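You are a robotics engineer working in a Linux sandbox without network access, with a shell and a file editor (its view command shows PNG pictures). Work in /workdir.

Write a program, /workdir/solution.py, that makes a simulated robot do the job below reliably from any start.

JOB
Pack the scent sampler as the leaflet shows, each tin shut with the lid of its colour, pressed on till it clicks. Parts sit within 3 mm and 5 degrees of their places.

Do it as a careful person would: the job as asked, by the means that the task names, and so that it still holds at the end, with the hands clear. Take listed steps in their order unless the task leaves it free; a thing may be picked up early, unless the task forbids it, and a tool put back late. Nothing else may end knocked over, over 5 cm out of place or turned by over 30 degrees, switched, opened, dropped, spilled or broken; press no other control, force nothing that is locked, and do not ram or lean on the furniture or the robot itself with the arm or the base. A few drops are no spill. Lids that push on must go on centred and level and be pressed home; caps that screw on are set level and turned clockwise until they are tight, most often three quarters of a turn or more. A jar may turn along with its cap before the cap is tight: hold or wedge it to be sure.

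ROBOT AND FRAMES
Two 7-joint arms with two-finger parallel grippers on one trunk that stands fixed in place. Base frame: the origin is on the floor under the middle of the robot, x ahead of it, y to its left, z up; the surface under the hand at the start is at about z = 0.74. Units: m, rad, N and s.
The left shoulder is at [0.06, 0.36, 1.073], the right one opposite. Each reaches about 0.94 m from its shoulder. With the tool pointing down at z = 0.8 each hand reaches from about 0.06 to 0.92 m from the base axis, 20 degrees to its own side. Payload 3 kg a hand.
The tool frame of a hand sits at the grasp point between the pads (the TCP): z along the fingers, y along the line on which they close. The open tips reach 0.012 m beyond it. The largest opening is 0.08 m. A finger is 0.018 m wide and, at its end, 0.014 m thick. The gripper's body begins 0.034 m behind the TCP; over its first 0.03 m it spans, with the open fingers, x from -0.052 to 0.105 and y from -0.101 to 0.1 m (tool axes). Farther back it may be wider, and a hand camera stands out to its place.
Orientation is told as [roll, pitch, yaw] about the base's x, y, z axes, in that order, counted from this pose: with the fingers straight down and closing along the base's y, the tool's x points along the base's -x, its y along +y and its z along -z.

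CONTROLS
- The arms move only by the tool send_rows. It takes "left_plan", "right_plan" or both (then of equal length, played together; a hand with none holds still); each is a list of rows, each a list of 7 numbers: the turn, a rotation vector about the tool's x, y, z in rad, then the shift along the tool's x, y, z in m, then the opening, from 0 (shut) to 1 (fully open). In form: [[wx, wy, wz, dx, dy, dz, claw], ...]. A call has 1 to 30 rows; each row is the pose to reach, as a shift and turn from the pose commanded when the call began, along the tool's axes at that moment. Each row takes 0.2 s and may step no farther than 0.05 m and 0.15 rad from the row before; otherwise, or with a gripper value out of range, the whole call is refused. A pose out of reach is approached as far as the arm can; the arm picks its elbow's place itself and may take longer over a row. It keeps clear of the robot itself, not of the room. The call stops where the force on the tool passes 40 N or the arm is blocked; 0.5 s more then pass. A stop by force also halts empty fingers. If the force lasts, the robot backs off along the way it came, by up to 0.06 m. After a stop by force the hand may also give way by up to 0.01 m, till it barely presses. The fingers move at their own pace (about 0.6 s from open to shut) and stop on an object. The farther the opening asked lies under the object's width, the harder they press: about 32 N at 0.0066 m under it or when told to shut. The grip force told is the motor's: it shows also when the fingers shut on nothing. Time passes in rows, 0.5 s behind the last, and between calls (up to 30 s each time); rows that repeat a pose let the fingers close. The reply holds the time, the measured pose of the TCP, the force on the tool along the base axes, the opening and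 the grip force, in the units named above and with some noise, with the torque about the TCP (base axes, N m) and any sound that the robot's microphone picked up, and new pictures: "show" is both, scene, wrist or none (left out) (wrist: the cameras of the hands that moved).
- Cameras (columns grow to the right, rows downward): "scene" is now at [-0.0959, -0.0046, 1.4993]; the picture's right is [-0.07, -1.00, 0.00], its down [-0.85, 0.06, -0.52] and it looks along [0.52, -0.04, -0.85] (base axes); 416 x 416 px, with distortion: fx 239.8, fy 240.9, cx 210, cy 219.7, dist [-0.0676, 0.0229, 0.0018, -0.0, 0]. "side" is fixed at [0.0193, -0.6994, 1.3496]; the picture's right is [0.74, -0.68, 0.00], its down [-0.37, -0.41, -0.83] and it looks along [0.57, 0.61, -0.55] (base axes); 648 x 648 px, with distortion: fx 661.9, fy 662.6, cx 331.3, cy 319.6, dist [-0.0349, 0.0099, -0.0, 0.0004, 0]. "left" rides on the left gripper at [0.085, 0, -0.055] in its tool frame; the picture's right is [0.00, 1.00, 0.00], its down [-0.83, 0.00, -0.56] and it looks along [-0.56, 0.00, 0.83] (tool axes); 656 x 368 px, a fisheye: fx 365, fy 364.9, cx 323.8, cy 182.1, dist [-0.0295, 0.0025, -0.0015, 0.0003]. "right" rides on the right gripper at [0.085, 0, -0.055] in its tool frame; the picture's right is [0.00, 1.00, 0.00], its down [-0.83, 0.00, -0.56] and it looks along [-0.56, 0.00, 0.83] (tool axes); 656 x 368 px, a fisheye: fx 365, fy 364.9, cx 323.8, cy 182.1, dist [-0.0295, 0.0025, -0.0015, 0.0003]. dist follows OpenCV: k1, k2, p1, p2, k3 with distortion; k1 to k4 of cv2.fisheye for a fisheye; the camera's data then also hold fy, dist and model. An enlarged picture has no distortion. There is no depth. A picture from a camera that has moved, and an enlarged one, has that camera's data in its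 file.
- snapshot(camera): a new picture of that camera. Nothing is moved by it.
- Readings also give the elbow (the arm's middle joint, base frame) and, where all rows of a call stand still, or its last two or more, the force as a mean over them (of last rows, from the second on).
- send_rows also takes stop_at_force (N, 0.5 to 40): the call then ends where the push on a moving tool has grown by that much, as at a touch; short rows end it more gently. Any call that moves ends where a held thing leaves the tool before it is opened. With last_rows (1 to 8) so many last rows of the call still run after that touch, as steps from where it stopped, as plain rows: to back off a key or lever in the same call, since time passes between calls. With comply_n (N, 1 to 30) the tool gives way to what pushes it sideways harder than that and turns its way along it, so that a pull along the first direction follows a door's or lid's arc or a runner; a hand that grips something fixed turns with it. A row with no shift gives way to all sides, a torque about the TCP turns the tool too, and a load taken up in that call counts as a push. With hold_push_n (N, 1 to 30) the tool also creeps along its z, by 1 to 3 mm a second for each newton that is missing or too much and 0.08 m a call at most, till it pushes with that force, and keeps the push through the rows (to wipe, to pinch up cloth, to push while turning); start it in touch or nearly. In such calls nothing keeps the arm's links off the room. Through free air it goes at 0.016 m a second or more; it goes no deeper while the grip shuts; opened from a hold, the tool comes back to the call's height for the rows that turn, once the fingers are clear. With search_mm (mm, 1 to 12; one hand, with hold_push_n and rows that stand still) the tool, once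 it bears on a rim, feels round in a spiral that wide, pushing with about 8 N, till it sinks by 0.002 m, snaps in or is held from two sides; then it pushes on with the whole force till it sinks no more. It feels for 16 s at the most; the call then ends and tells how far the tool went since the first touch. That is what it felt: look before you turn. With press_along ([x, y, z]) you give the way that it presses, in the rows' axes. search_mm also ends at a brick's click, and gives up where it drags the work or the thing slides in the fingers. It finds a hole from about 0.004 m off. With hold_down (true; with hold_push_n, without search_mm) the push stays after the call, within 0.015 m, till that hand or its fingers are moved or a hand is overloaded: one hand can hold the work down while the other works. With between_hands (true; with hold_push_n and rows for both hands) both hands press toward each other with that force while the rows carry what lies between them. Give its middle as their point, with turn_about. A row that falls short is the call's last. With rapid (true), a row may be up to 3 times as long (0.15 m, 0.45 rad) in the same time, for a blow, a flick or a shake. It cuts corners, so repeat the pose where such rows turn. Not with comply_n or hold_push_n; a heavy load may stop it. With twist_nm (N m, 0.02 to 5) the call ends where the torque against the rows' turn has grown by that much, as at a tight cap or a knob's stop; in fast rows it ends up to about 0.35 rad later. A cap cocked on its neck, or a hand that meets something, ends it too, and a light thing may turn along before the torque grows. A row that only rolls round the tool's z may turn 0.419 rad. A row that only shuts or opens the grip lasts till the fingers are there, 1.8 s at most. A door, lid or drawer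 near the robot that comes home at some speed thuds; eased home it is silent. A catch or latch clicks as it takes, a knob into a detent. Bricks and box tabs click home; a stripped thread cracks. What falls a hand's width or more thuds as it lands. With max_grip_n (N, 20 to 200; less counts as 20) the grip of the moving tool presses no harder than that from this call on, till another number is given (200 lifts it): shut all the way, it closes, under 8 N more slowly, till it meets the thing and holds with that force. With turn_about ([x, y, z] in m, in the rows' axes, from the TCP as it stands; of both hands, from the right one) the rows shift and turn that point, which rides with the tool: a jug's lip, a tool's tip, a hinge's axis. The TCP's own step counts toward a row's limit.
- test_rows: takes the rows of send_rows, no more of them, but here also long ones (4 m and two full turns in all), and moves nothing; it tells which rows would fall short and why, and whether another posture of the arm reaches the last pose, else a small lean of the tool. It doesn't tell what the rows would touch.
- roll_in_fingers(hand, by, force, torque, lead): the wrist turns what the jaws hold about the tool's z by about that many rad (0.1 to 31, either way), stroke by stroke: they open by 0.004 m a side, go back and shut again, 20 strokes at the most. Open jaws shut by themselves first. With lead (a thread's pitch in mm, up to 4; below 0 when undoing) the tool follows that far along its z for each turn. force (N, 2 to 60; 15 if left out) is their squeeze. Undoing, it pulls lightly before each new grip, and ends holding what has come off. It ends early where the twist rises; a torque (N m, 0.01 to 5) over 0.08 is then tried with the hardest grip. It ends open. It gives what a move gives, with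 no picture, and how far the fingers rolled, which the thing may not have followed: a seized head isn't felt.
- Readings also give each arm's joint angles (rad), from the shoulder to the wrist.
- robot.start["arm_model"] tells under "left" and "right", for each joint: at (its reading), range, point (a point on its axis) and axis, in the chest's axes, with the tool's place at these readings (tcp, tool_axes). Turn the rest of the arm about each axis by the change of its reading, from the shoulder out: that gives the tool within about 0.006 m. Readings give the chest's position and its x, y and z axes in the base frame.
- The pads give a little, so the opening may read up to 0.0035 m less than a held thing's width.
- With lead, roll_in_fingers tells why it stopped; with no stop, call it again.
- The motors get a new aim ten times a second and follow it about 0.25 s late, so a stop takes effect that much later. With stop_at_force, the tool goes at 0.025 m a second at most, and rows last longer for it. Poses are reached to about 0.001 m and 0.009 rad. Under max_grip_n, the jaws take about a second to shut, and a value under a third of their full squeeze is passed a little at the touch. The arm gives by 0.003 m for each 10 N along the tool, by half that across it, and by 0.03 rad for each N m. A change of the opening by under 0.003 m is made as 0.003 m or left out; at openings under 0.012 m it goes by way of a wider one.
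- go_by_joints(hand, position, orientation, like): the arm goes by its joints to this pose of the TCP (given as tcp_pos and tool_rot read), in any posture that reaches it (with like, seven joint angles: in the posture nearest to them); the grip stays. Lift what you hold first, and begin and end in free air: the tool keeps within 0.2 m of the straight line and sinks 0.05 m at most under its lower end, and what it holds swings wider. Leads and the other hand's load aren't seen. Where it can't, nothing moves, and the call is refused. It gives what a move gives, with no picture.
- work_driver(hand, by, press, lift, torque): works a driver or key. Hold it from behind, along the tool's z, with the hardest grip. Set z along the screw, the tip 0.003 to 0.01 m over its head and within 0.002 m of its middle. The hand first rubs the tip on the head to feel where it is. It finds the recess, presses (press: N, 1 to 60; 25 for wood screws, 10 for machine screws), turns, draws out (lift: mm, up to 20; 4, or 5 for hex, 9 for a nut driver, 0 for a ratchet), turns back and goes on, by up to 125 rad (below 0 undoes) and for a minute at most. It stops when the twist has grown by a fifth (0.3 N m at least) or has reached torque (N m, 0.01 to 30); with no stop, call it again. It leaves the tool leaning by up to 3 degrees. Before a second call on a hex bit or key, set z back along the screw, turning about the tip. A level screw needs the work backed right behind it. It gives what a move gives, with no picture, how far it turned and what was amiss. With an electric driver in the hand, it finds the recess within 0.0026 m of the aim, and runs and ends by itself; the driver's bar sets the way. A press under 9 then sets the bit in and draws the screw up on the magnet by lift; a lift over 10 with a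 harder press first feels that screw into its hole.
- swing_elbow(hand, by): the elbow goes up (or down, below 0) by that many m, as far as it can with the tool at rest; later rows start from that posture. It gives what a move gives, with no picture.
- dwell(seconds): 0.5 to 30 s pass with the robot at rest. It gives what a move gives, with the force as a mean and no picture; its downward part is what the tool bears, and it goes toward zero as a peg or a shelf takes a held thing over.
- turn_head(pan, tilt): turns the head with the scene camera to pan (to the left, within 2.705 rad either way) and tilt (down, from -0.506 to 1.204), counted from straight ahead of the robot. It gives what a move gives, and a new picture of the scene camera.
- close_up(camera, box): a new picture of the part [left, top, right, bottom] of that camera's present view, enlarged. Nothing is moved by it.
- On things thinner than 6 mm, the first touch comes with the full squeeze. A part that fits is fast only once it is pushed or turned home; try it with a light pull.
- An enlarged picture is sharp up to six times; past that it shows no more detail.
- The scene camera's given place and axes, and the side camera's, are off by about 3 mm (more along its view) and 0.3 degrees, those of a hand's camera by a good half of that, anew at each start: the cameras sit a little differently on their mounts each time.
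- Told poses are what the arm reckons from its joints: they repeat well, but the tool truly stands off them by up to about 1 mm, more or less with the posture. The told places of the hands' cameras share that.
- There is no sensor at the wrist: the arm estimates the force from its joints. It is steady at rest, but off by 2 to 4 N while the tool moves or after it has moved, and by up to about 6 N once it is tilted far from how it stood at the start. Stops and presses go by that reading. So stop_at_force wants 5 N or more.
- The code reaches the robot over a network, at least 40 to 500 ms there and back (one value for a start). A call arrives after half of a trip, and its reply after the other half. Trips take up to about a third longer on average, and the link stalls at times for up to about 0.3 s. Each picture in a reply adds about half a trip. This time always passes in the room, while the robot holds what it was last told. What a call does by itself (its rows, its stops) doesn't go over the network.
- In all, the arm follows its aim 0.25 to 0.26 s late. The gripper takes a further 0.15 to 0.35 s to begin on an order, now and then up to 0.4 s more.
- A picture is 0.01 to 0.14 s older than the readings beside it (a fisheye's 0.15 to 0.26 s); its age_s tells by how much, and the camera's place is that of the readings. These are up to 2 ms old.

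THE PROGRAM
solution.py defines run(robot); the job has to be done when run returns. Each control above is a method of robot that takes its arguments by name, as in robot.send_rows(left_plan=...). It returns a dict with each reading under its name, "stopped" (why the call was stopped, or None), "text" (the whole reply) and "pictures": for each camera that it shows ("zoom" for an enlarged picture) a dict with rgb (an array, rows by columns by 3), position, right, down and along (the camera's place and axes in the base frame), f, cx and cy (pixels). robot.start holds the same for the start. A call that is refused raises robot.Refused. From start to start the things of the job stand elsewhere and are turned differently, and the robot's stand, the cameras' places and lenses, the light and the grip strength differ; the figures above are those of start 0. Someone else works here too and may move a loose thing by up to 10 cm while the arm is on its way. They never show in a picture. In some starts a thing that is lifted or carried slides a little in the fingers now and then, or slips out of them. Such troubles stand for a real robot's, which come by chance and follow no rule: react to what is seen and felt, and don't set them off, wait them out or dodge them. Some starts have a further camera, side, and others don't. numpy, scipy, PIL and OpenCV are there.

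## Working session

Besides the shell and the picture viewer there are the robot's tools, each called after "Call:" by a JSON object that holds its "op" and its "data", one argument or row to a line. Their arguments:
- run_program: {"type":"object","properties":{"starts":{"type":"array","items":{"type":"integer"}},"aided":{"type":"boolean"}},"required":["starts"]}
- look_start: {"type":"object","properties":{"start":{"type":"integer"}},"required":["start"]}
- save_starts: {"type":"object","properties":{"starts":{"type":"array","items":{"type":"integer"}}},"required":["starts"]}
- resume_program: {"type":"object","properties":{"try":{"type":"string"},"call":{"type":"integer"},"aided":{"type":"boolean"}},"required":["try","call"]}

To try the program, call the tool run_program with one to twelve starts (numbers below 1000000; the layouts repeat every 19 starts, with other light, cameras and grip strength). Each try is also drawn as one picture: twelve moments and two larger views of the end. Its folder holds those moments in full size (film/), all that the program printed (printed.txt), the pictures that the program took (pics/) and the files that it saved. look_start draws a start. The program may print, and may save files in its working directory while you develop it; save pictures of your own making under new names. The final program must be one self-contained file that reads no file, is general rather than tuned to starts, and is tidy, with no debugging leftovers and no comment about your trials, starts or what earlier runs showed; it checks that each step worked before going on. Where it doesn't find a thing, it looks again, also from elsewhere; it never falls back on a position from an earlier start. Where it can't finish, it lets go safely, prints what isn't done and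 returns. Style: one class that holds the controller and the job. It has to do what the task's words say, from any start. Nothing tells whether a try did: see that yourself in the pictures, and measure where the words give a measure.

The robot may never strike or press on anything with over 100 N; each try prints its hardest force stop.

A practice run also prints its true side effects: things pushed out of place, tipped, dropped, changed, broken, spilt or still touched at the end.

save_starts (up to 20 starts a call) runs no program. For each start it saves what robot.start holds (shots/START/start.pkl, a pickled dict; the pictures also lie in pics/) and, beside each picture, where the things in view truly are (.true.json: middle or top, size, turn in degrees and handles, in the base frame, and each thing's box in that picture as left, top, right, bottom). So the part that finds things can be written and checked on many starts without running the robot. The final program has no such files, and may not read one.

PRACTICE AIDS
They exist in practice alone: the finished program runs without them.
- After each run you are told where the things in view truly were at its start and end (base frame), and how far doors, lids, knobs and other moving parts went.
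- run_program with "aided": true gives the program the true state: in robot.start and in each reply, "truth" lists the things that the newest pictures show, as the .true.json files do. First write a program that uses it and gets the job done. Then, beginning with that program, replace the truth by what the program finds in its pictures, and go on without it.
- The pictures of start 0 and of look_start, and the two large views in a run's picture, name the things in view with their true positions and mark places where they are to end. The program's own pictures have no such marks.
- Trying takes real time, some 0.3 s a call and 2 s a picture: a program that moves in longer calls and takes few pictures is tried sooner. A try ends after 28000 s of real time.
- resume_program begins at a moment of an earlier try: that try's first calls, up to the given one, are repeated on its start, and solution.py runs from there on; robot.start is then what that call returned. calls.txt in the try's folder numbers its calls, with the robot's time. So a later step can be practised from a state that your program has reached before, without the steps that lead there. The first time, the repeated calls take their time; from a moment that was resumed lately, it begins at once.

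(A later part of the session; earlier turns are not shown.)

View /workdir/v/sideA.png

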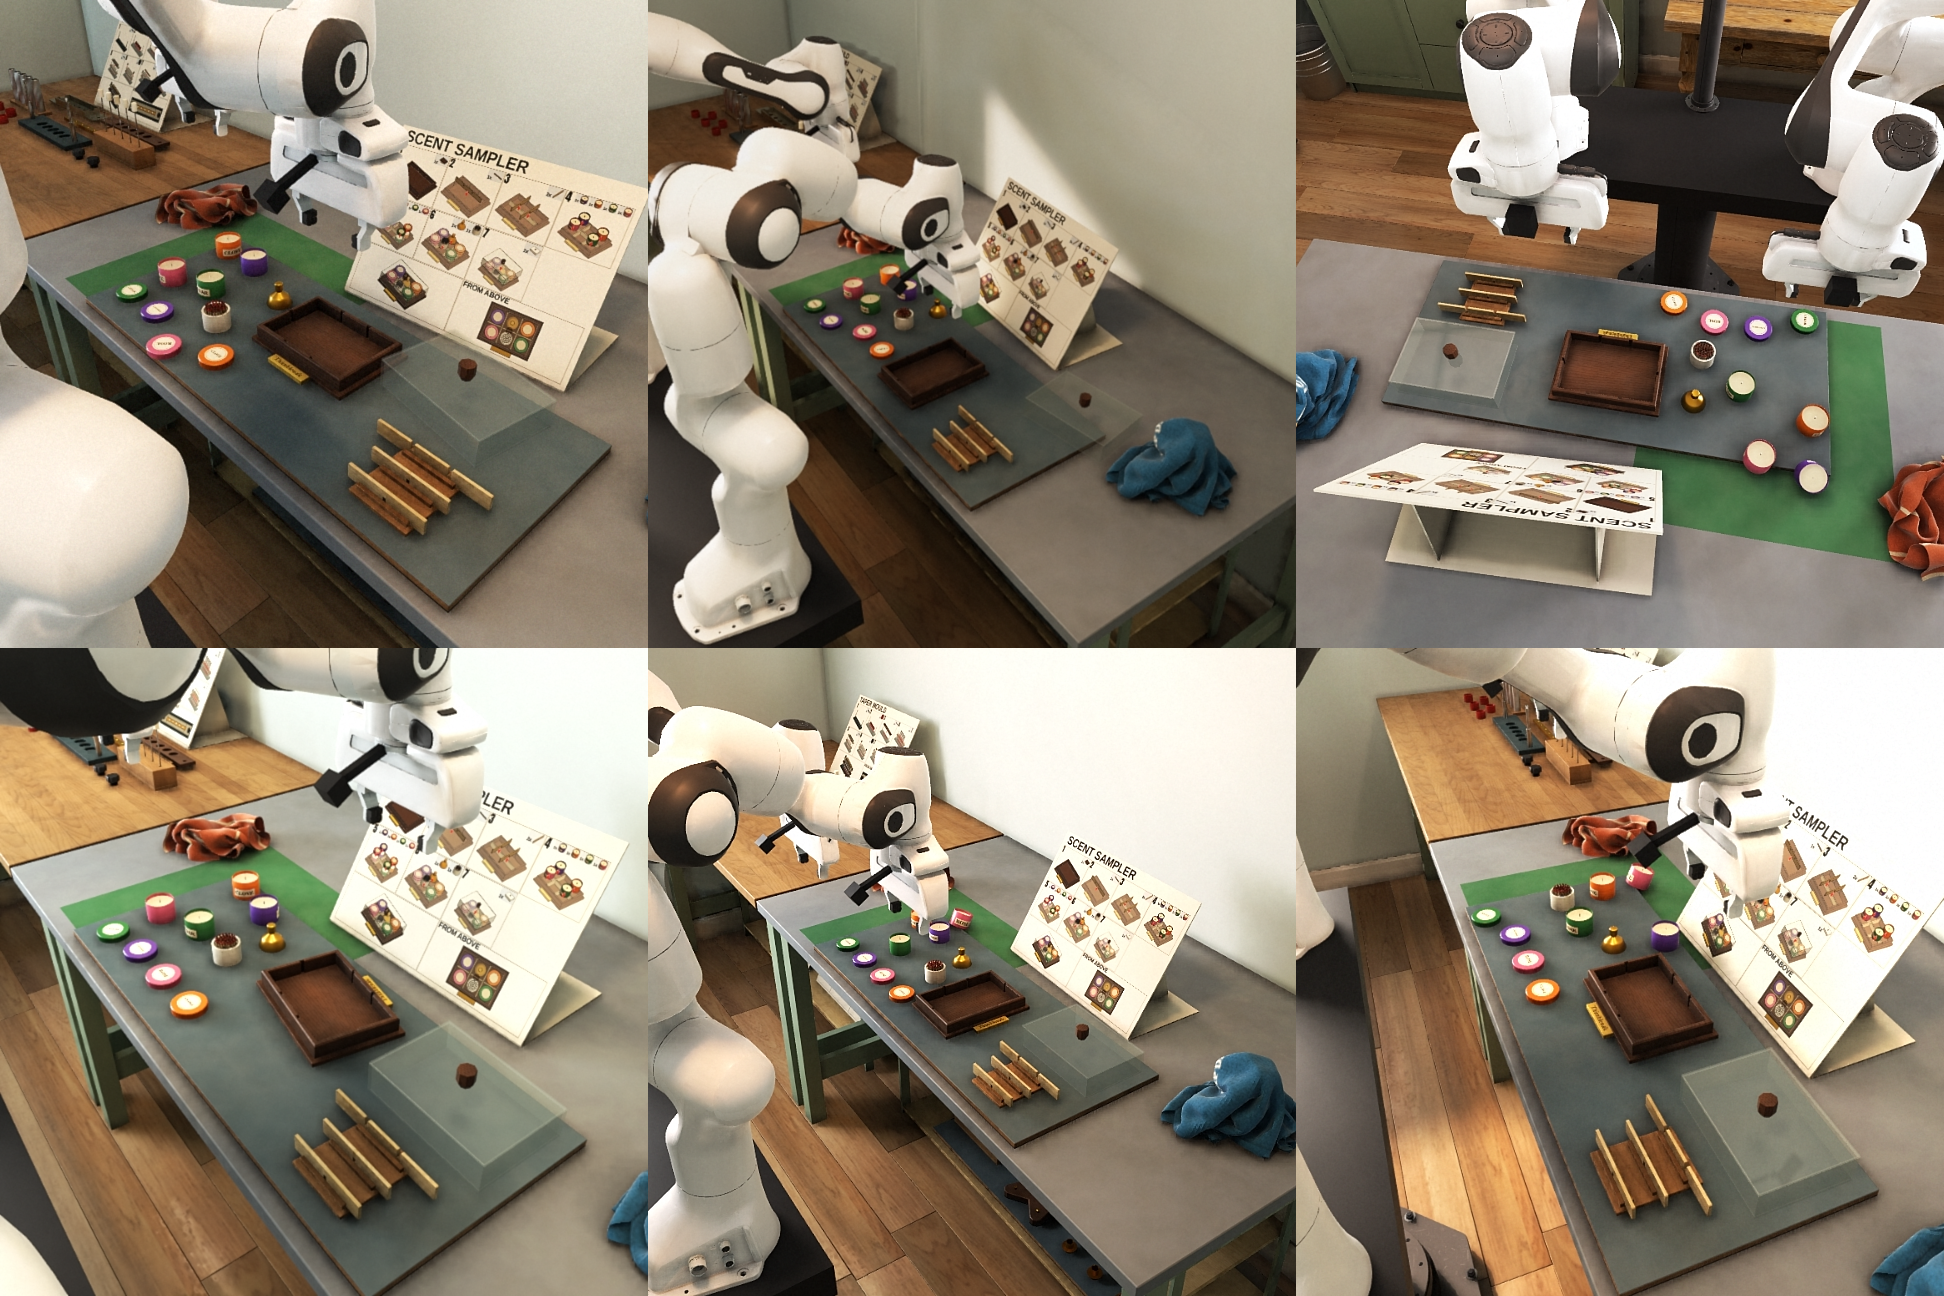

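```bash
cd /workdir; cat > solution.py <<'E'
import numpy as np, time
from scipy.spatial.transform import Rotation as Rot
def run(robot):
    s=robot.start
    print([a for a in dir(robot) if not a.startswith('_')])
    r=robot.go_by_joints(hand='right',position=[0.45,-0.42,1.05],orientation=[0,0,0]); print(r['text'])
    r=robot.go_by_joints(hand='left',position=[0.45,0.42,1.05],orientation=[0,0,0]); print(r['text'])
    r=robot.turn_head(pan=-0.08,tilt=0.7); print(r['text'])
    p=r['pictures']['scene']
    def proj(p,X):
        d=np.array(X)-p['position']
        return p['cx']+p['f']*d@p['right']/(d@p['along']),p['cy']+p['f']*d@p['down']/(d@p['along'])
    u,v=proj(p,[0.8,-0.09,0.87])
    r=robot.close_up(camera='scene',box=[int(u-55),int(v-55),int(u+55),int(v+55)]); print(r['text'], {k:v for k,v in r['pictures']['zoom'].items() if k!='rgb'})
    u,v=proj(p,[0.55,0.15,0.76])
    r=robot.close_up(camera='scene',box=[int(u-55),int(v-55),int(u+55),int(v+55)])
    r=robot.go_by_joints(hand='right',position=[0.55,-0.09,1.0],orientation=[0,0,0]); print(r['text'])
    r=robot.snapshot(camera='right'); print(r['text'])
    r=robot.go_by_joints(hand='right',position=[0.6,-0.09,1.0],orientation=[0,-0.4,0]); print(r['text'])
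    r=robot.snapshot(camera='right')
    r=robot.close_up(camera='right',box=[128,0,528,368]); print(r['text'], {k:v for k,v in r['pictures']['zoom'].items() if k!='rgb'})
    r=robot.close_up(camera='right',box=[128,20,328,220])
    r=robot.close_up(camera='right',box=[328,20,528,220])
E
```

```text
(no output)
```

Call:
{"op": "run_program", "data": {
  "starts": [0],
  "aided": true
}}

```text
start 0: the program ran to its end; ended at 10 s after 12 calls; force stops 0; side effects: none; picture: runs/002_start0/film.png
truly, at the start (base frame, m): sampler case middle [0.565, -0.092, 0.767], turned -90.0 degrees; long divider middle [0.493, -0.362, 0.769], turned -90.0 degrees; short divider middle [0.413, -0.362, 0.769], turned -90.0 degrees; short divider middle [0.453, -0.362, 0.769], turned -90.0 degrees; pink tin middle [0.512, 0.251, 0.77], turned -113.0 degrees; green tin middle [0.538, 0.168, 0.77], turned -90.0 degrees; orange tin middle [0.645, 0.267, 0.77], turned -14.0 degrees; purple tin middle [0.641, 0.181, 0.77], turned 151.0 degrees; match pot middle [0.486, 0.077, 0.772], turned 1.0 degrees; snuffer bell middle [0.603, 0.062, 0.772], turned 163.0 degrees; case cover middle [0.62, -0.312, 0.787], turned 80.0 degrees; pink lid middle [0.39, 0.08, 0.757], turned 139.0 degrees; green lid middle [0.433, 0.258, 0.757], turned -90.0 degrees; orange lid middle [0.433, 0.003, 0.757], turned -90.0 degrees; purple lid middle [0.433, 0.173, 0.757], turned -90.0 degrees; sampler board middle [0.533, -0.092, 0.746], turned -90.0 degrees
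truly, at the end (base frame, m): sampler case middle [0.565, -0.092, 0.767], turned -90.0 degrees; long divider middle [0.493, -0.362, 0.769], turned -90.0 degrees; short divider middle [0.413, -0.362, 0.769], turned -90.0 degrees; short divider middle [0.453, -0.362, 0.769], turned -90.0 degrees; pink tin middle [0.512, 0.251, 0.77], turned -113.0 degrees; green tin middle [0.538, 0.168, 0.77], turned -90.0 degrees; orange tin middle [0.645, 0.267, 0.77], turned -14.0 degrees; purple tin middle [0.641, 0.181, 0.77], turned 151.0 degrees; match pot middle [0.486, 0.077, 0.772], turned 1.0 degrees; snuffer bell middle [0.603, 0.062, 0.772], turned 163.0 degrees; case cover middle [0.62, -0.312, 0.787], turned 80.0 degrees; pink lid middle [0.39, 0.08, 0.757], turned 139.0 degrees; green lid middle [0.433, 0.258, 0.757], turned -90.0 degrees; orange lid middle [0.433, 0.003, 0.757], turned -90.0 degrees; purple lid middle [0.433, 0.173, 0.757], turned -90.0 degrees; sampler board middle [0.533, -0.092, 0.746], turned -90.0 degrees
, 1.05]
right_tool_rot: [-0.002, -0.001, 0.0]
right_ft_force: [-1.0, -3.2, -3.0]
right_wrist_torque: [0.33, 0.02, -0.06]
right_finger_gap: 0.0801
right_finger_force: 0.1
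right_joint angles: [0.166, -0.466, -0.302, 2.581, -0.159, 1.012, -0.023]
right_elbow: [-0.007, -0.3959, 1.391]
chest position: [0.0002, 0.0001, 1.0731]
chest axes: [[1.0, 0.0, 0.0], [0.0, 1.0, 0.0], [0.0, 0.0, 1.0]]
head pan, tilt: [-0.082, 0.702]
3.75 times; it has an f, cx and cy of its own {'position': array([-0.0794, -0.0069,  1.5241]), 'right': array([-0.0812, -0.9967,  0.    ]), 'down': array([-0.6432,  0.0524, -0.7639]), 'along': array([ 0.7614, -0.062 , -0.6453]), 'f': 898.1, 'cx': 200.4, 'cy': 267.7, 'age_s': 0.107}
t: 7.1
left_tcp_pos: [0.4498, 0.4208, 1.0499]
left_tool_rot: [0.004, 0.0, -0.004]
left_ft_force: [2.1, -0.4, -0.4]
left_wrist_torque: [0.01, 0.13, 0.09]
left_finger_gap: 0.0801
left_finger_force: 0.0
left_joint angles: [-0.182, -0.445, 0.028, 2.583, 0.01, 1.004, -0.166]
left_elbow: [0.0, 0.347, 1.3941]
right_tcp_pos: [0.5497, -0.0878, 0.9994]
right_tool_rot: [-0.007, 0.0, 0.0]
right_ft_force: [-1.3, 0.0, -0.5]
right_wrist_torque: [-0.15, -0.13, 0.11]
right_finger_gap: 0.0801
right_finger_force: 0.2
right_joint angles: [0.449, 0.117, 0.061, 2.114, -0.016, 0.913, 0.52]
right_elbow: [0.1649, -0.3041, 1.3768]
chest position: [0.0002, 0.0002, 1.0731]
chest axes: [[1.0, 0.0003, 0.0], [-0.0003, 1.0, 0.0], [0.0, 0.0, 1.0]]
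head pan, tilt: [-0.082, 0.702]
taken
t: 9.3
left_tcp_pos: [0.45, 0.4204, 1.0499]
left_tool_rot: [0.002, 0.002, -0.004]
left_ft_force: [1.9, -0.6, -1.2]
left_wrist_torque: [0.01, 0.14, 0.12]
left_finger_gap: 0.0801
left_finger_force: 0.0
left_joint angles: [-0.182, -0.445, 0.028, 2.583, 0.01, 1.004, -0.166]
left_elbow: [0.0, 0.347, 1.3941]
right_tcp_pos: [0.6002, -0.0897, 1.0]
right_tool_rot: [0.002, -0.398, -0.005]
right_ft_force: [-0.7, -1.1, -1.9]
right_wrist_torque: [-0.06, -0.01, 0.05]
right_finger_gap: 0.0801
right_finger_force: 0.1
right_joint angles: [0.476, 0.124, -0.002, 2.22, -0.401, 0.473, 0.808]
right_elbow: [0.168, -0.3051, 1.376]
chest position: [0.0002, 0.0001, 1.0731]
chest axes: [[1.0, 0.0, 0.0], [0.0, 1.0, 0.0], [0.0, 0.0, 1.0]]
head pan, tilt: [-0.082, 0.702]
1.29 times; it has an f, cx and cy of its own {'position': array([ 0.5005, -0.0905,  1.0172]), 'right': array([2.5e-03, 1.0e+00, 3.0e-04]), 'down': array([ 0.5442, -0.0016,  0.839 ]), 'along': array([ 0.8389, -0.0019, -0.5442]), 'f': 470.5, 'cx': 318.9, 'cy': 323.9, 'age_s': 0.229}
```

```bash
cd /workdir; ls -R runs/002_start0; cat runs/002_start0/calls.txt; head -5 runs/002_start0/printed.txt
```

```text
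runs/002_start0:
calls.txt
film
film.png
pics
printed.txt
solution.py

runs/002_start0/film:
00_0s.png
01_0s.png
02_0s.png
03_5s.png
04_5s.png
05_5s.png
06_5s.png
07_5s.png
08_5s.png
09_10s.png
10_10s.png
11_10s.png

runs/002_start0/pics:
000_left.json
000_left.png
000_right.json
000_right.png
000_scene.json
000_scene.png
000_side.json
000_side.png
003_scene.json
003_scene.png
004_zoom.json
004_zoom.png
005_zoom.json
005_zoom.png
007_right.json
007_right.png
009_right.json
009_right.png
010_zoom.json
010_zoom.png
011_zoom.json
011_zoom.png
012_zoom.json
012_zoom.png
1 2.2 s go_by_joints
2 3.9 s go_by_joints
3 5.1 s turn_head
4 5.2 s close_up
5 5.4 s close_up
6 7.1 s go_by_joints
7 7.2 s snapshot
8 9.3 s go_by_joints
9 9.4 s snapshot
10 9.5 s close_up
11 9.6 s close_up
12 9.8 s close_up
['Refused', 'start']
t: 2.2
left_tcp_pos: [0.6051, 0.2442, 1.0222]
left_tool_rot: [0.0, 0.0, 0.0]
left_ft_force: [1.2, -1.3, 0.6]
```

```bash
cd /workdir; cat > mont.py <<'E'
import sys,cv2,numpy as np
def mont(files,out,cols=3,h=None,scale=1.0):
    ims=[cv2.imread(f) if isinstance(f,str) else f for f in files]
    ims=[cv2.resize(i,None,fx=scale,fy=scale,interpolation=cv2.INTER_CUBIC if scale>1 else cv2.INTER_AREA) for i in ims]
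    H=max(i.shape[0] for i in ims);W=max(i.shape[1] for i in ims)
    rows=(len(ims)+cols-1)//cols
    M=np.zeros((rows*H,cols*W,3),np.uint8)
    for k,i in enumerate(ims):
        r,c=divmod(k,cols);M[r*H:r*H+i.shape[0],c*W:c*W+i.shape[1]]=i
        if isinstance(files[k],str): cv2.putText(M,files[k].split('/')[-1][:-4],(c*W+3,r*H+14),0,0.5,(0,255,255),1)
    cv2.imwrite(out,M)
if __name__=='__main__':
    mont(sys.argv[4:],sys.argv[1],int(sys.argv[2]),scale=float(sys.argv[3]))
E
P=runs/002_start0/pics; python3 mont.py v/a.png 3 1 $P/004_zoom.png $P/005_zoom.png $P/007_right.png $P/009_right.png $P/010_zoom.png $P/011_zoom.png; python3 -c "
import cv2
for n in ['004','010','011']: print(cv2.imread('$P/'+n+'_zoom.png').shape)"
```

```text
(416, 416, 3)
(656, 656, 3)
(656, 656, 3)
```

View /workdir/v/a.png

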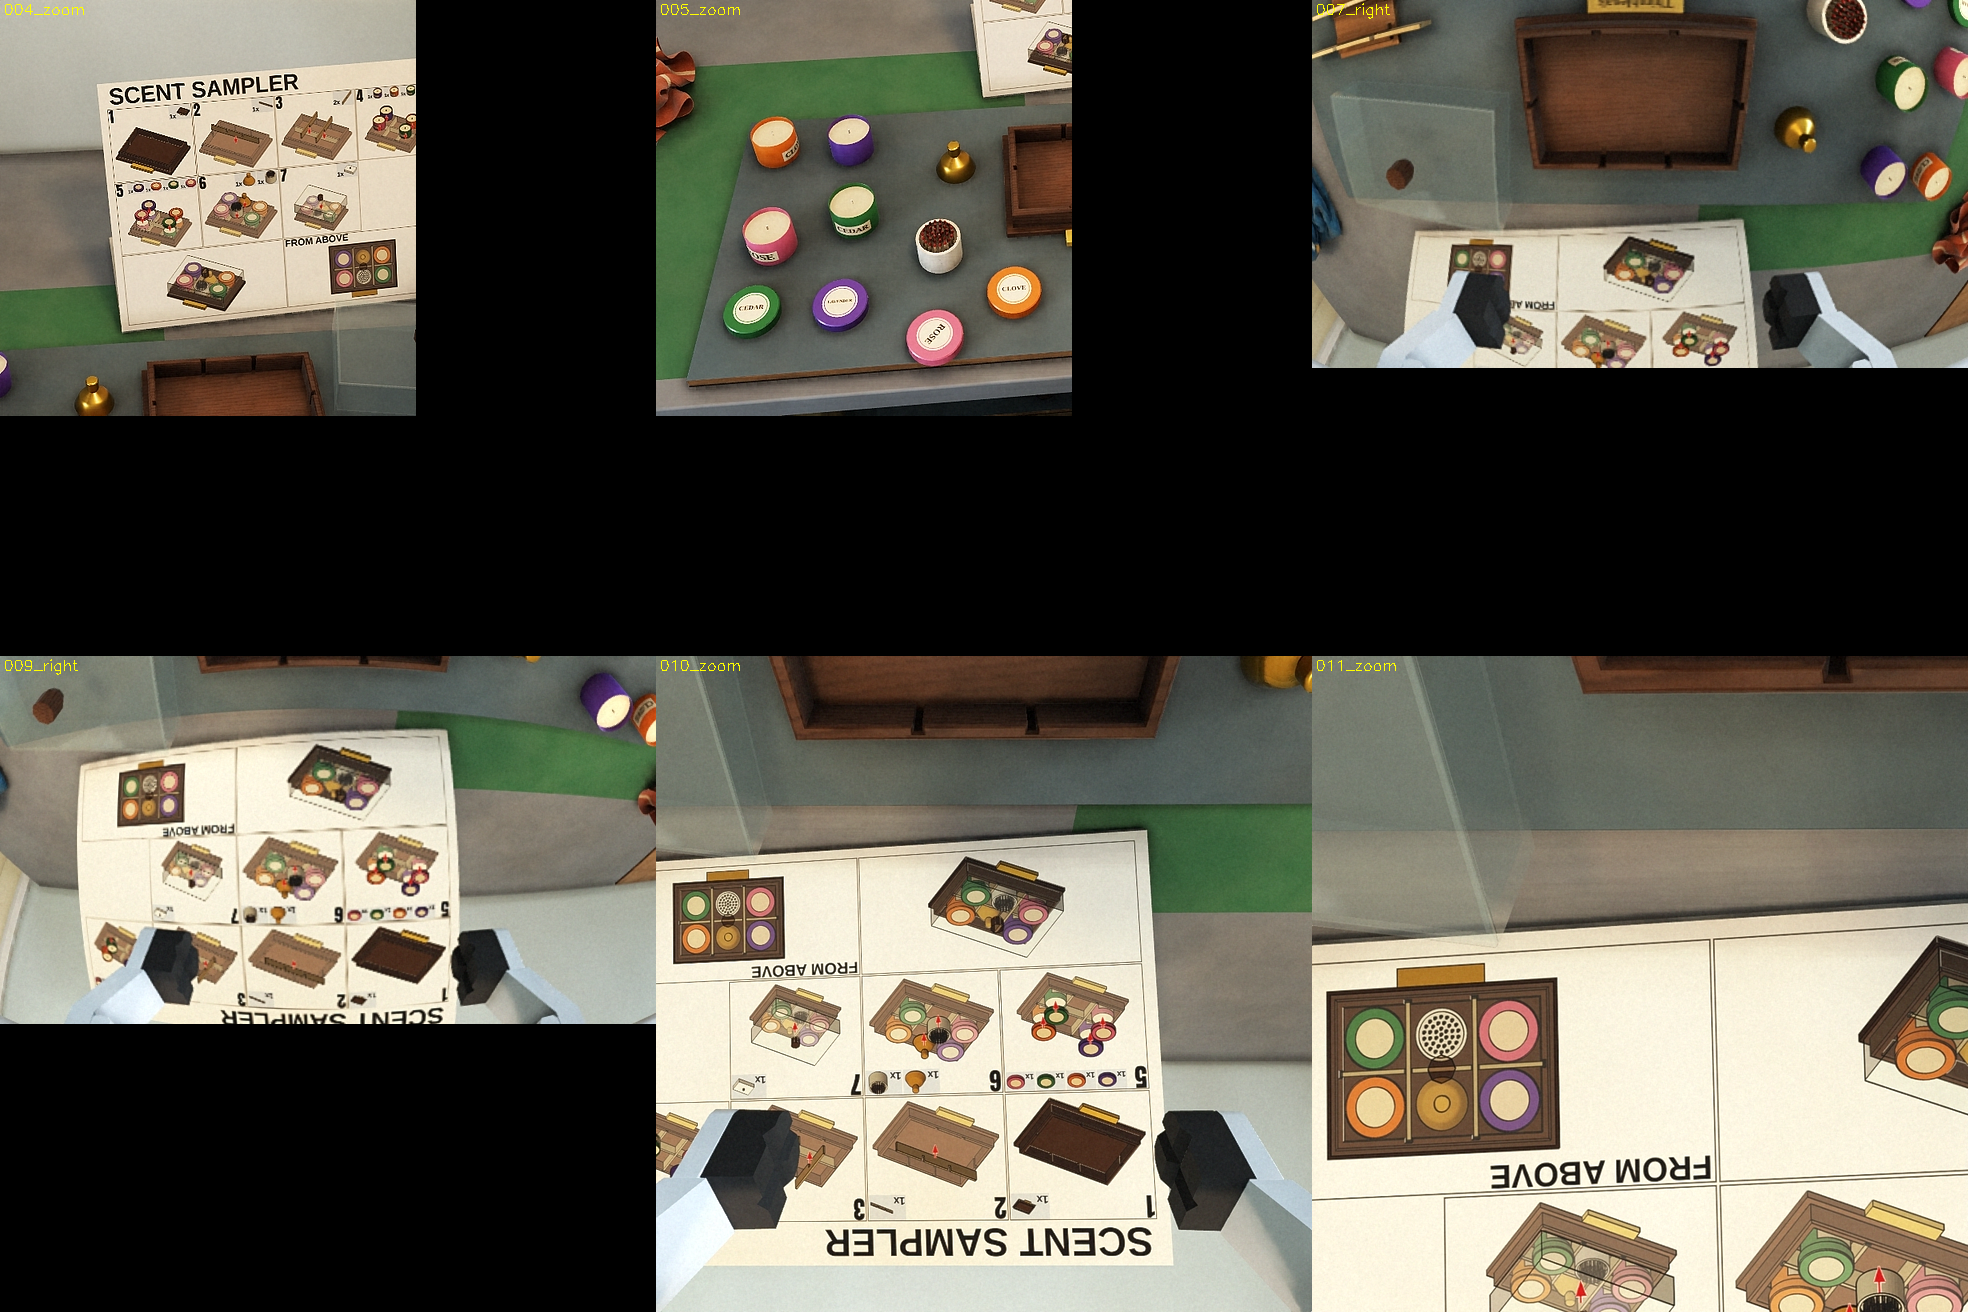

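```bash
cd /workdir; cat > solution.py <<'E'
import numpy as np, time
from scipy.spatial.transform import Rotation as Rot
R0=np.diag([-1.,1,-1])
def fish(p,X):
    d=np.array(X)-p['position']; x,y,z=d@p['right'],d@p['down'],d@p['along']
    r=np.hypot(x,y); th=np.arctan2(r,z); k=p['dist']
    td=th*(1+k[0]*th**2+k[1]*th**4+k[2]*th**6+k[3]*th**8)
    return p['cx']+p['f']*td*x/r,p['cy']+p['fy']*td*y/r
def run(robot):
    def go(h,pos,ori):
        r=robot.go_by_joints(hand=h,position=pos,orientation=ori); 
        return r
    def zoom(h,p,X,half):
        u,v=fish(p,X)
        r=robot.close_up(camera=h,box=[int(u-half),int(v-half),int(u+half),int(v+half)])
        print(r['text'][:200])
    go('left',[0.45,0.42,1.05],[0,0,0])
    go('right',[0.6,-0.09,1.05],[0,-0.5,0])
    r=robot.snapshot(camera='right'); p=r['pictures']['right']; print(r.get('truth'))
    for b in ([330,130,470,270],[200,130,340,270],[80,130,220,270],[330,50,470,190],[200,50,340,190]):
        robot.close_up(camera='right',box=b)
    go('right',[0.565,-0.092,0.93],[0,0.2,0])
    r=robot.snapshot(camera='right'); p=r['pictures']['right']
    robot.close_up(camera='right',box=[128,0,528,368])
    go('right',[0.45,-0.36,0.9],[0,0,0])
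    r=robot.snapshot(camera='right'); p=r['pictures']['right']
    zoom('right',p,[0.453,-0.362,0.77],170)
    zoom('right',p,[0.493,-0.362,0.77],60)
    go('right',[0.40,-0.36,0.88],[0,-0.3,0])
    r=robot.snapshot(camera='right'); p=r['pictures']['right']
    zoom('right',p,[0.453,-0.362,0.77],170)
    zoom('right',p,[0.62,-0.312,0.79],130)
    go('right',[0.45,-0.42,1.05],[0,0,0])
    go('left',[0.5,0.12,0.9],[0,0,0])
    r=robot.snapshot(camera='left'); p=r['pictures']['left']
    zoom('left',p,[0.603,0.062,0.77],55)
    zoom('left',p,[0.538,0.168,0.77],70)
    zoom('left',p,[0.486,0.077,0.77],70)
    go('left',[0.36,0.12,0.87],[0,-0.2,0])
    r=robot.snapshot(camera='left'); p=r['pictures']['left']
    zoom('left',p,[0.433,0.173,0.757],70)
    zoom('left',p,[0.603,0.062,0.77],55)
    zoom('left',p,[0.538,0.168,0.77],55)
E
```

```text
(no output)
```

Call:
{"op": "run_program", "data": {
  "starts": [0],
  "aided": true
}}

```text
start 0: the program crashed; ended at 8 s after 14 calls; force stops 0; side effects: none; picture: runs/003_start0/film.png
truly, at the start (base frame, m): sampler case middle [0.565, -0.092, 0.767], turned -90.0 degrees; long divider middle [0.493, -0.362, 0.769], turned -90.0 degrees; short divider middle [0.413, -0.362, 0.769], turned -90.0 degrees; short divider middle [0.453, -0.362, 0.769], turned -90.0 degrees; pink tin middle [0.512, 0.251, 0.77], turned -113.0 degrees; green tin middle [0.538, 0.168, 0.77], turned -90.0 degrees; orange tin middle [0.645, 0.267, 0.77], turned -14.0 degrees; purple tin middle [0.641, 0.181, 0.77], turned 151.0 degrees; match pot middle [0.486, 0.077, 0.772], turned 1.0 degrees; snuffer bell middle [0.603, 0.062, 0.772], turned 163.0 degrees; case cover middle [0.62, -0.312, 0.787], turned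 80.0 degrees; pink lid middle [0.39, 0.08, 0.757], turned 139.0 degrees; green lid middle [0.433, 0.258, 0.757], turned -90.0 degrees; orange lid middle [0.433, 0.003, 0.757], turned -90.0 degrees; purple lid middle [0.433, 0.173, 0.757], turned -90.0 degrees; sampler board middle [0.533, -0.092, 0.746], turned -90.0 degrees
truly, at the end (base frame, m): sampler case middle [0.565, -0.092, 0.767], turned -90.0 degrees; long divider middle [0.493, -0.362, 0.769], turned -90.0 degrees; short divider middle [0.413, -0.362, 0.769], turned -90.0 degrees; short divider middle [0.453, -0.362, 0.769], turned -90.0 degrees; pink tin middle [0.512, 0.251, 0.77], turned -113.0 degrees; green tin middle [0.538, 0.168, 0.77], turned -90.0 degrees; orange tin middle [0.645, 0.267, 0.77], turned -14.0 degrees; purple tin middle [0.641, 0.181, 0.77], turned 151.0 degrees; match pot middle [0.486, 0.077, 0.772], turned 1.0 degrees; snuffer bell middle [0.603, 0.062, 0.772], turned 163.0 degrees; case cover middle [0.62, -0.312, 0.787], turned 80.0 degrees; pink lid middle [0.39, 0.08, 0.757], turned 139.0 degrees; green lid middle [0.433, 0.258, 0.757], turned -90.0 degrees; orange lid middle [0.433, 0.003, 0.757], turned -90.0 degrees; purple lid middle [0.433, 0.173, 0.757], turned -90.0 degrees; divider stand middle [0.453, -0.362, 0.758], turned -90.0 degrees
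, 0.022], 'yaw': -90.0, 'tilt': 0, 'foot_top_z': [0.758, 0.78]}, {'name': 'pink tin', 'centre': [0.512, 0.251, 0.77], 'size': [0.048, 0.048, 0.036], 'yaw': -113.0, 'tilt': 0, 'foot_top_z': [0.752, 0.788]}, {'name': 'green tin', 'centre': [0.538, 0.168, 0.77], 'size': [0.048, 0.048, 0.036], 'yaw': -90.0, 'tilt': 0, 'foot_top_z': [0.752, 0.788]}, {'name': 'orange tin', 'centre': [0.645, 0.267, 0.77], 'size': [0.048, 0.048, 0.036], 'yaw': -14.0, 'tilt': 0, 'foot_top_z': [0.752, 0.788]}, {'name': 'purple tin', 'centre': [0.641, 0.181, 0.77], 'size': [0.048, 0.048, 0.036], 'yaw': 151.0, 'tilt': 0, 'foot_top_z': [0.752, 0.788]}, {'name': 'match pot', 'centre': [0.486, 0.077, 0.772], 'size': [0.045, 0.045, 0.04], 'yaw': 1.0, 'tilt': 0, 'foot_top_z': [0.752, 0.792]}, {'name': 'snuffer bell', 'centre': [0.603, 0.062, 0.772], 'size': [0.045, 0.045, 0.04], 'yaw': 163.0, 'tilt': 0, 'foot_top_z': [0.752, 0.792]}, {'name': 'case cover', 'centre': [0.62, -0.312, 0.787], 'size': [0.194, 0.136, 0.071], 'yaw': 80.0, 'tilt': 0, 'foot_top_z': [0.752, 0.823]}, {'name': 'pink lid', 'centre': [0.39, 0.08, 0.757], 'size': [0.053, 0.053, 0.01], 'yaw': 139.0, 'tilt': 0, 'foot_top_z': [0.752, 0.762]}, {'name': 'green lid', 'centre': [0.433, 0.258, 0.757], 'size': [0.053, 0.053, 0.01], 'yaw': -90.0, 'tilt': 0, 'foot_top_z': [0.752, 0.762]}, {'name': 'orange lid', 'centre': [0.433, 0.003, 0.757], 'size': [0.053, 0.053, 0.01], 'yaw': -90.0, 'tilt': 0, 'foot_top_z': [0.752, 0.762]}, {'name': 'purple lid', 'centre': [0.433, 0.173, 0.757], 'size': [0.053, 0.053, 0.01], 'yaw': -90.0, 'tilt': 0, 'foot_top_z': [0.752, 0.762]}, {'name': 'sampler board', 'centre': [0.533, -0.092, 0.746], 'size': [0.8, 0.33, 0.012], 'yaw': -90.0, 'tilt': 0, 'foot_top_z': [0.74, 0.752]}]
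Traceback (most recent call last):
  File "solution.py", line 27, in run
    zoom('right',p,[0.453,-0.362,0.77],170)
    ~~~~^^^^^^^^^^^^^^^^^^^^^^^^^^^^^^^^^^^
  File "solution.py", line 15, in zoom
    r=robot.close_up(camera=h,box=[int(u-half),int(v-half),int(u+half),int(v+half)])
Refused: -43 is not a number from 0 to 368
```

```bash
cd /workdir; python3 - <<'E'
s=open('solution.py').read()
s=s.replace("box=[int(u-half),int(v-half),int(u+half),int(v+half)])","box=[max(0,int(u-half)),max(0,int(v-half)),min(656,int(u+half)),min(368,int(v+half))])")
s=s.replace("print(r['text'][:200])","print(r['text'][:10])").replace("; print(r.get('truth'))","")
open('solution.py','w').write(s)
E
```

```text
(no output)
```

Call:
{"op": "run_program", "data": {
  "starts": [0]
}}

```text
start 0: the program ran to its end; ended at 18 s after 30 calls; force stops 0; side effects: none; picture: runs/004_start0/film.png
truly, at the start (base frame, m): sampler case middle [0.565, -0.092, 0.767], turned -90.0 degrees; long divider middle [0.493, -0.362, 0.769], turned -90.0 degrees; short divider middle [0.413, -0.362, 0.769], turned -90.0 degrees; short divider middle [0.453, -0.362, 0.769], turned -90.0 degrees; pink tin middle [0.512, 0.251, 0.77], turned -113.0 degrees; green tin middle [0.538, 0.168, 0.77], turned -90.0 degrees; orange tin middle [0.645, 0.267, 0.77], turned -14.0 degrees; purple tin middle [0.641, 0.181, 0.77], turned 151.0 degrees; match pot middle [0.486, 0.077, 0.772], turned 1.0 degrees; snuffer bell middle [0.603, 0.062, 0.772], turned 163.0 degrees; case cover middle [0.62, -0.312, 0.787], turned 80.0 degrees; pink lid middle [0.39, 0.08, 0.757], turned 139.0 degrees; green lid middle [0.433, 0.258, 0.757], turned -90.0 degrees; orange lid middle [0.433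, 0.003, 0.757], turned -90.0 degrees; purple lid middle [0.433, 0.173, 0.757], turned -90.0 degrees; sampler board middle [0.533, -0.092, 0.746], turned -90.0 degrees
truly, at the end (base frame, m): sampler case middle [0.565, -0.092, 0.767], turned -90.0 degrees; long divider middle [0.493, -0.362, 0.769], turned -90.0 degrees; short divider middle [0.413, -0.362, 0.769], turned -90.0 degrees; short divider middle [0.453, -0.362, 0.769], turned -90.0 degrees; pink tin middle [0.512, 0.251, 0.77], turned -113.0 degrees; green tin middle [0.538, 0.168, 0.77], turned -90.0 degrees; orange tin middle [0.645, 0.267, 0.77], turned -14.0 degrees; purple tin middle [0.641, 0.181, 0.77], turned 151.0 degrees; match pot middle [0.486, 0.077, 0.772], turned 1.0 degrees; snuffer bell middle [0.603, 0.062, 0.772], turned 163.0 degrees; case cover middle [0.62, -0.312, 0.787], turned 80.0 degrees; pink lid middle [0.39, 0.08, 0.757], turned 139.0 degrees; green lid middle [0.433, 0.258, 0.757], turned -90.0 degrees; orange lid middle [0.433, 0.003, 0.757], turned -90.0 degrees; purple lid middle [0.433, 0.173, 0.757], turned -90.0 degrees; divider stand middle [0.453, -0.362, 0.758], turned -90.0 degrees
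1.59 times
5.36 times
1.59 times
2.09 times
5.29 times
4.32 times
4.03 times
4.26 times
5.07 times
5.05 times
```

```bash
cd /workdir; P=runs/004_start0/pics; ls $P/*zoom.png; python3 - <<'E'
import glob,cv2
from mont import mont
f=sorted(glob.glob('runs/004_start0/pics/*zoom.png'))
mont([cv2.imread(x)[::-1,::-1].copy() for x in f[:5]]+[f[5]],'v/a.png',3)
mont(f[6:12],'v/b.png',3)
mont(f[12:],'v/c.png',4,scale=0.7)
E
```

```text
runs/004_start0/pics/004_zoom.png
runs/004_start0/pics/005_zoom.png
runs/004_start0/pics/006_zoom.png
runs/004_start0/pics/007_zoom.png
runs/004_start0/pics/008_zoom.png
runs/004_start0/pics/012_zoom.png
runs/004_start0/pics/015_zoom.png
runs/004_start0/pics/016_zoom.png
runs/004_start0/pics/020_zoom.png
runs/004_start0/pics/021_zoom.png
runs/004_start0/pics/025_zoom.png
runs/004_start0/pics/026_zoom.png
runs/004_start0/pics/027_zoom.png
runs/004_start0/pics/031_zoom.png
runs/004_start0/pics/032_zoom.png
runs/004_start0/pics/033_zoom.png
```

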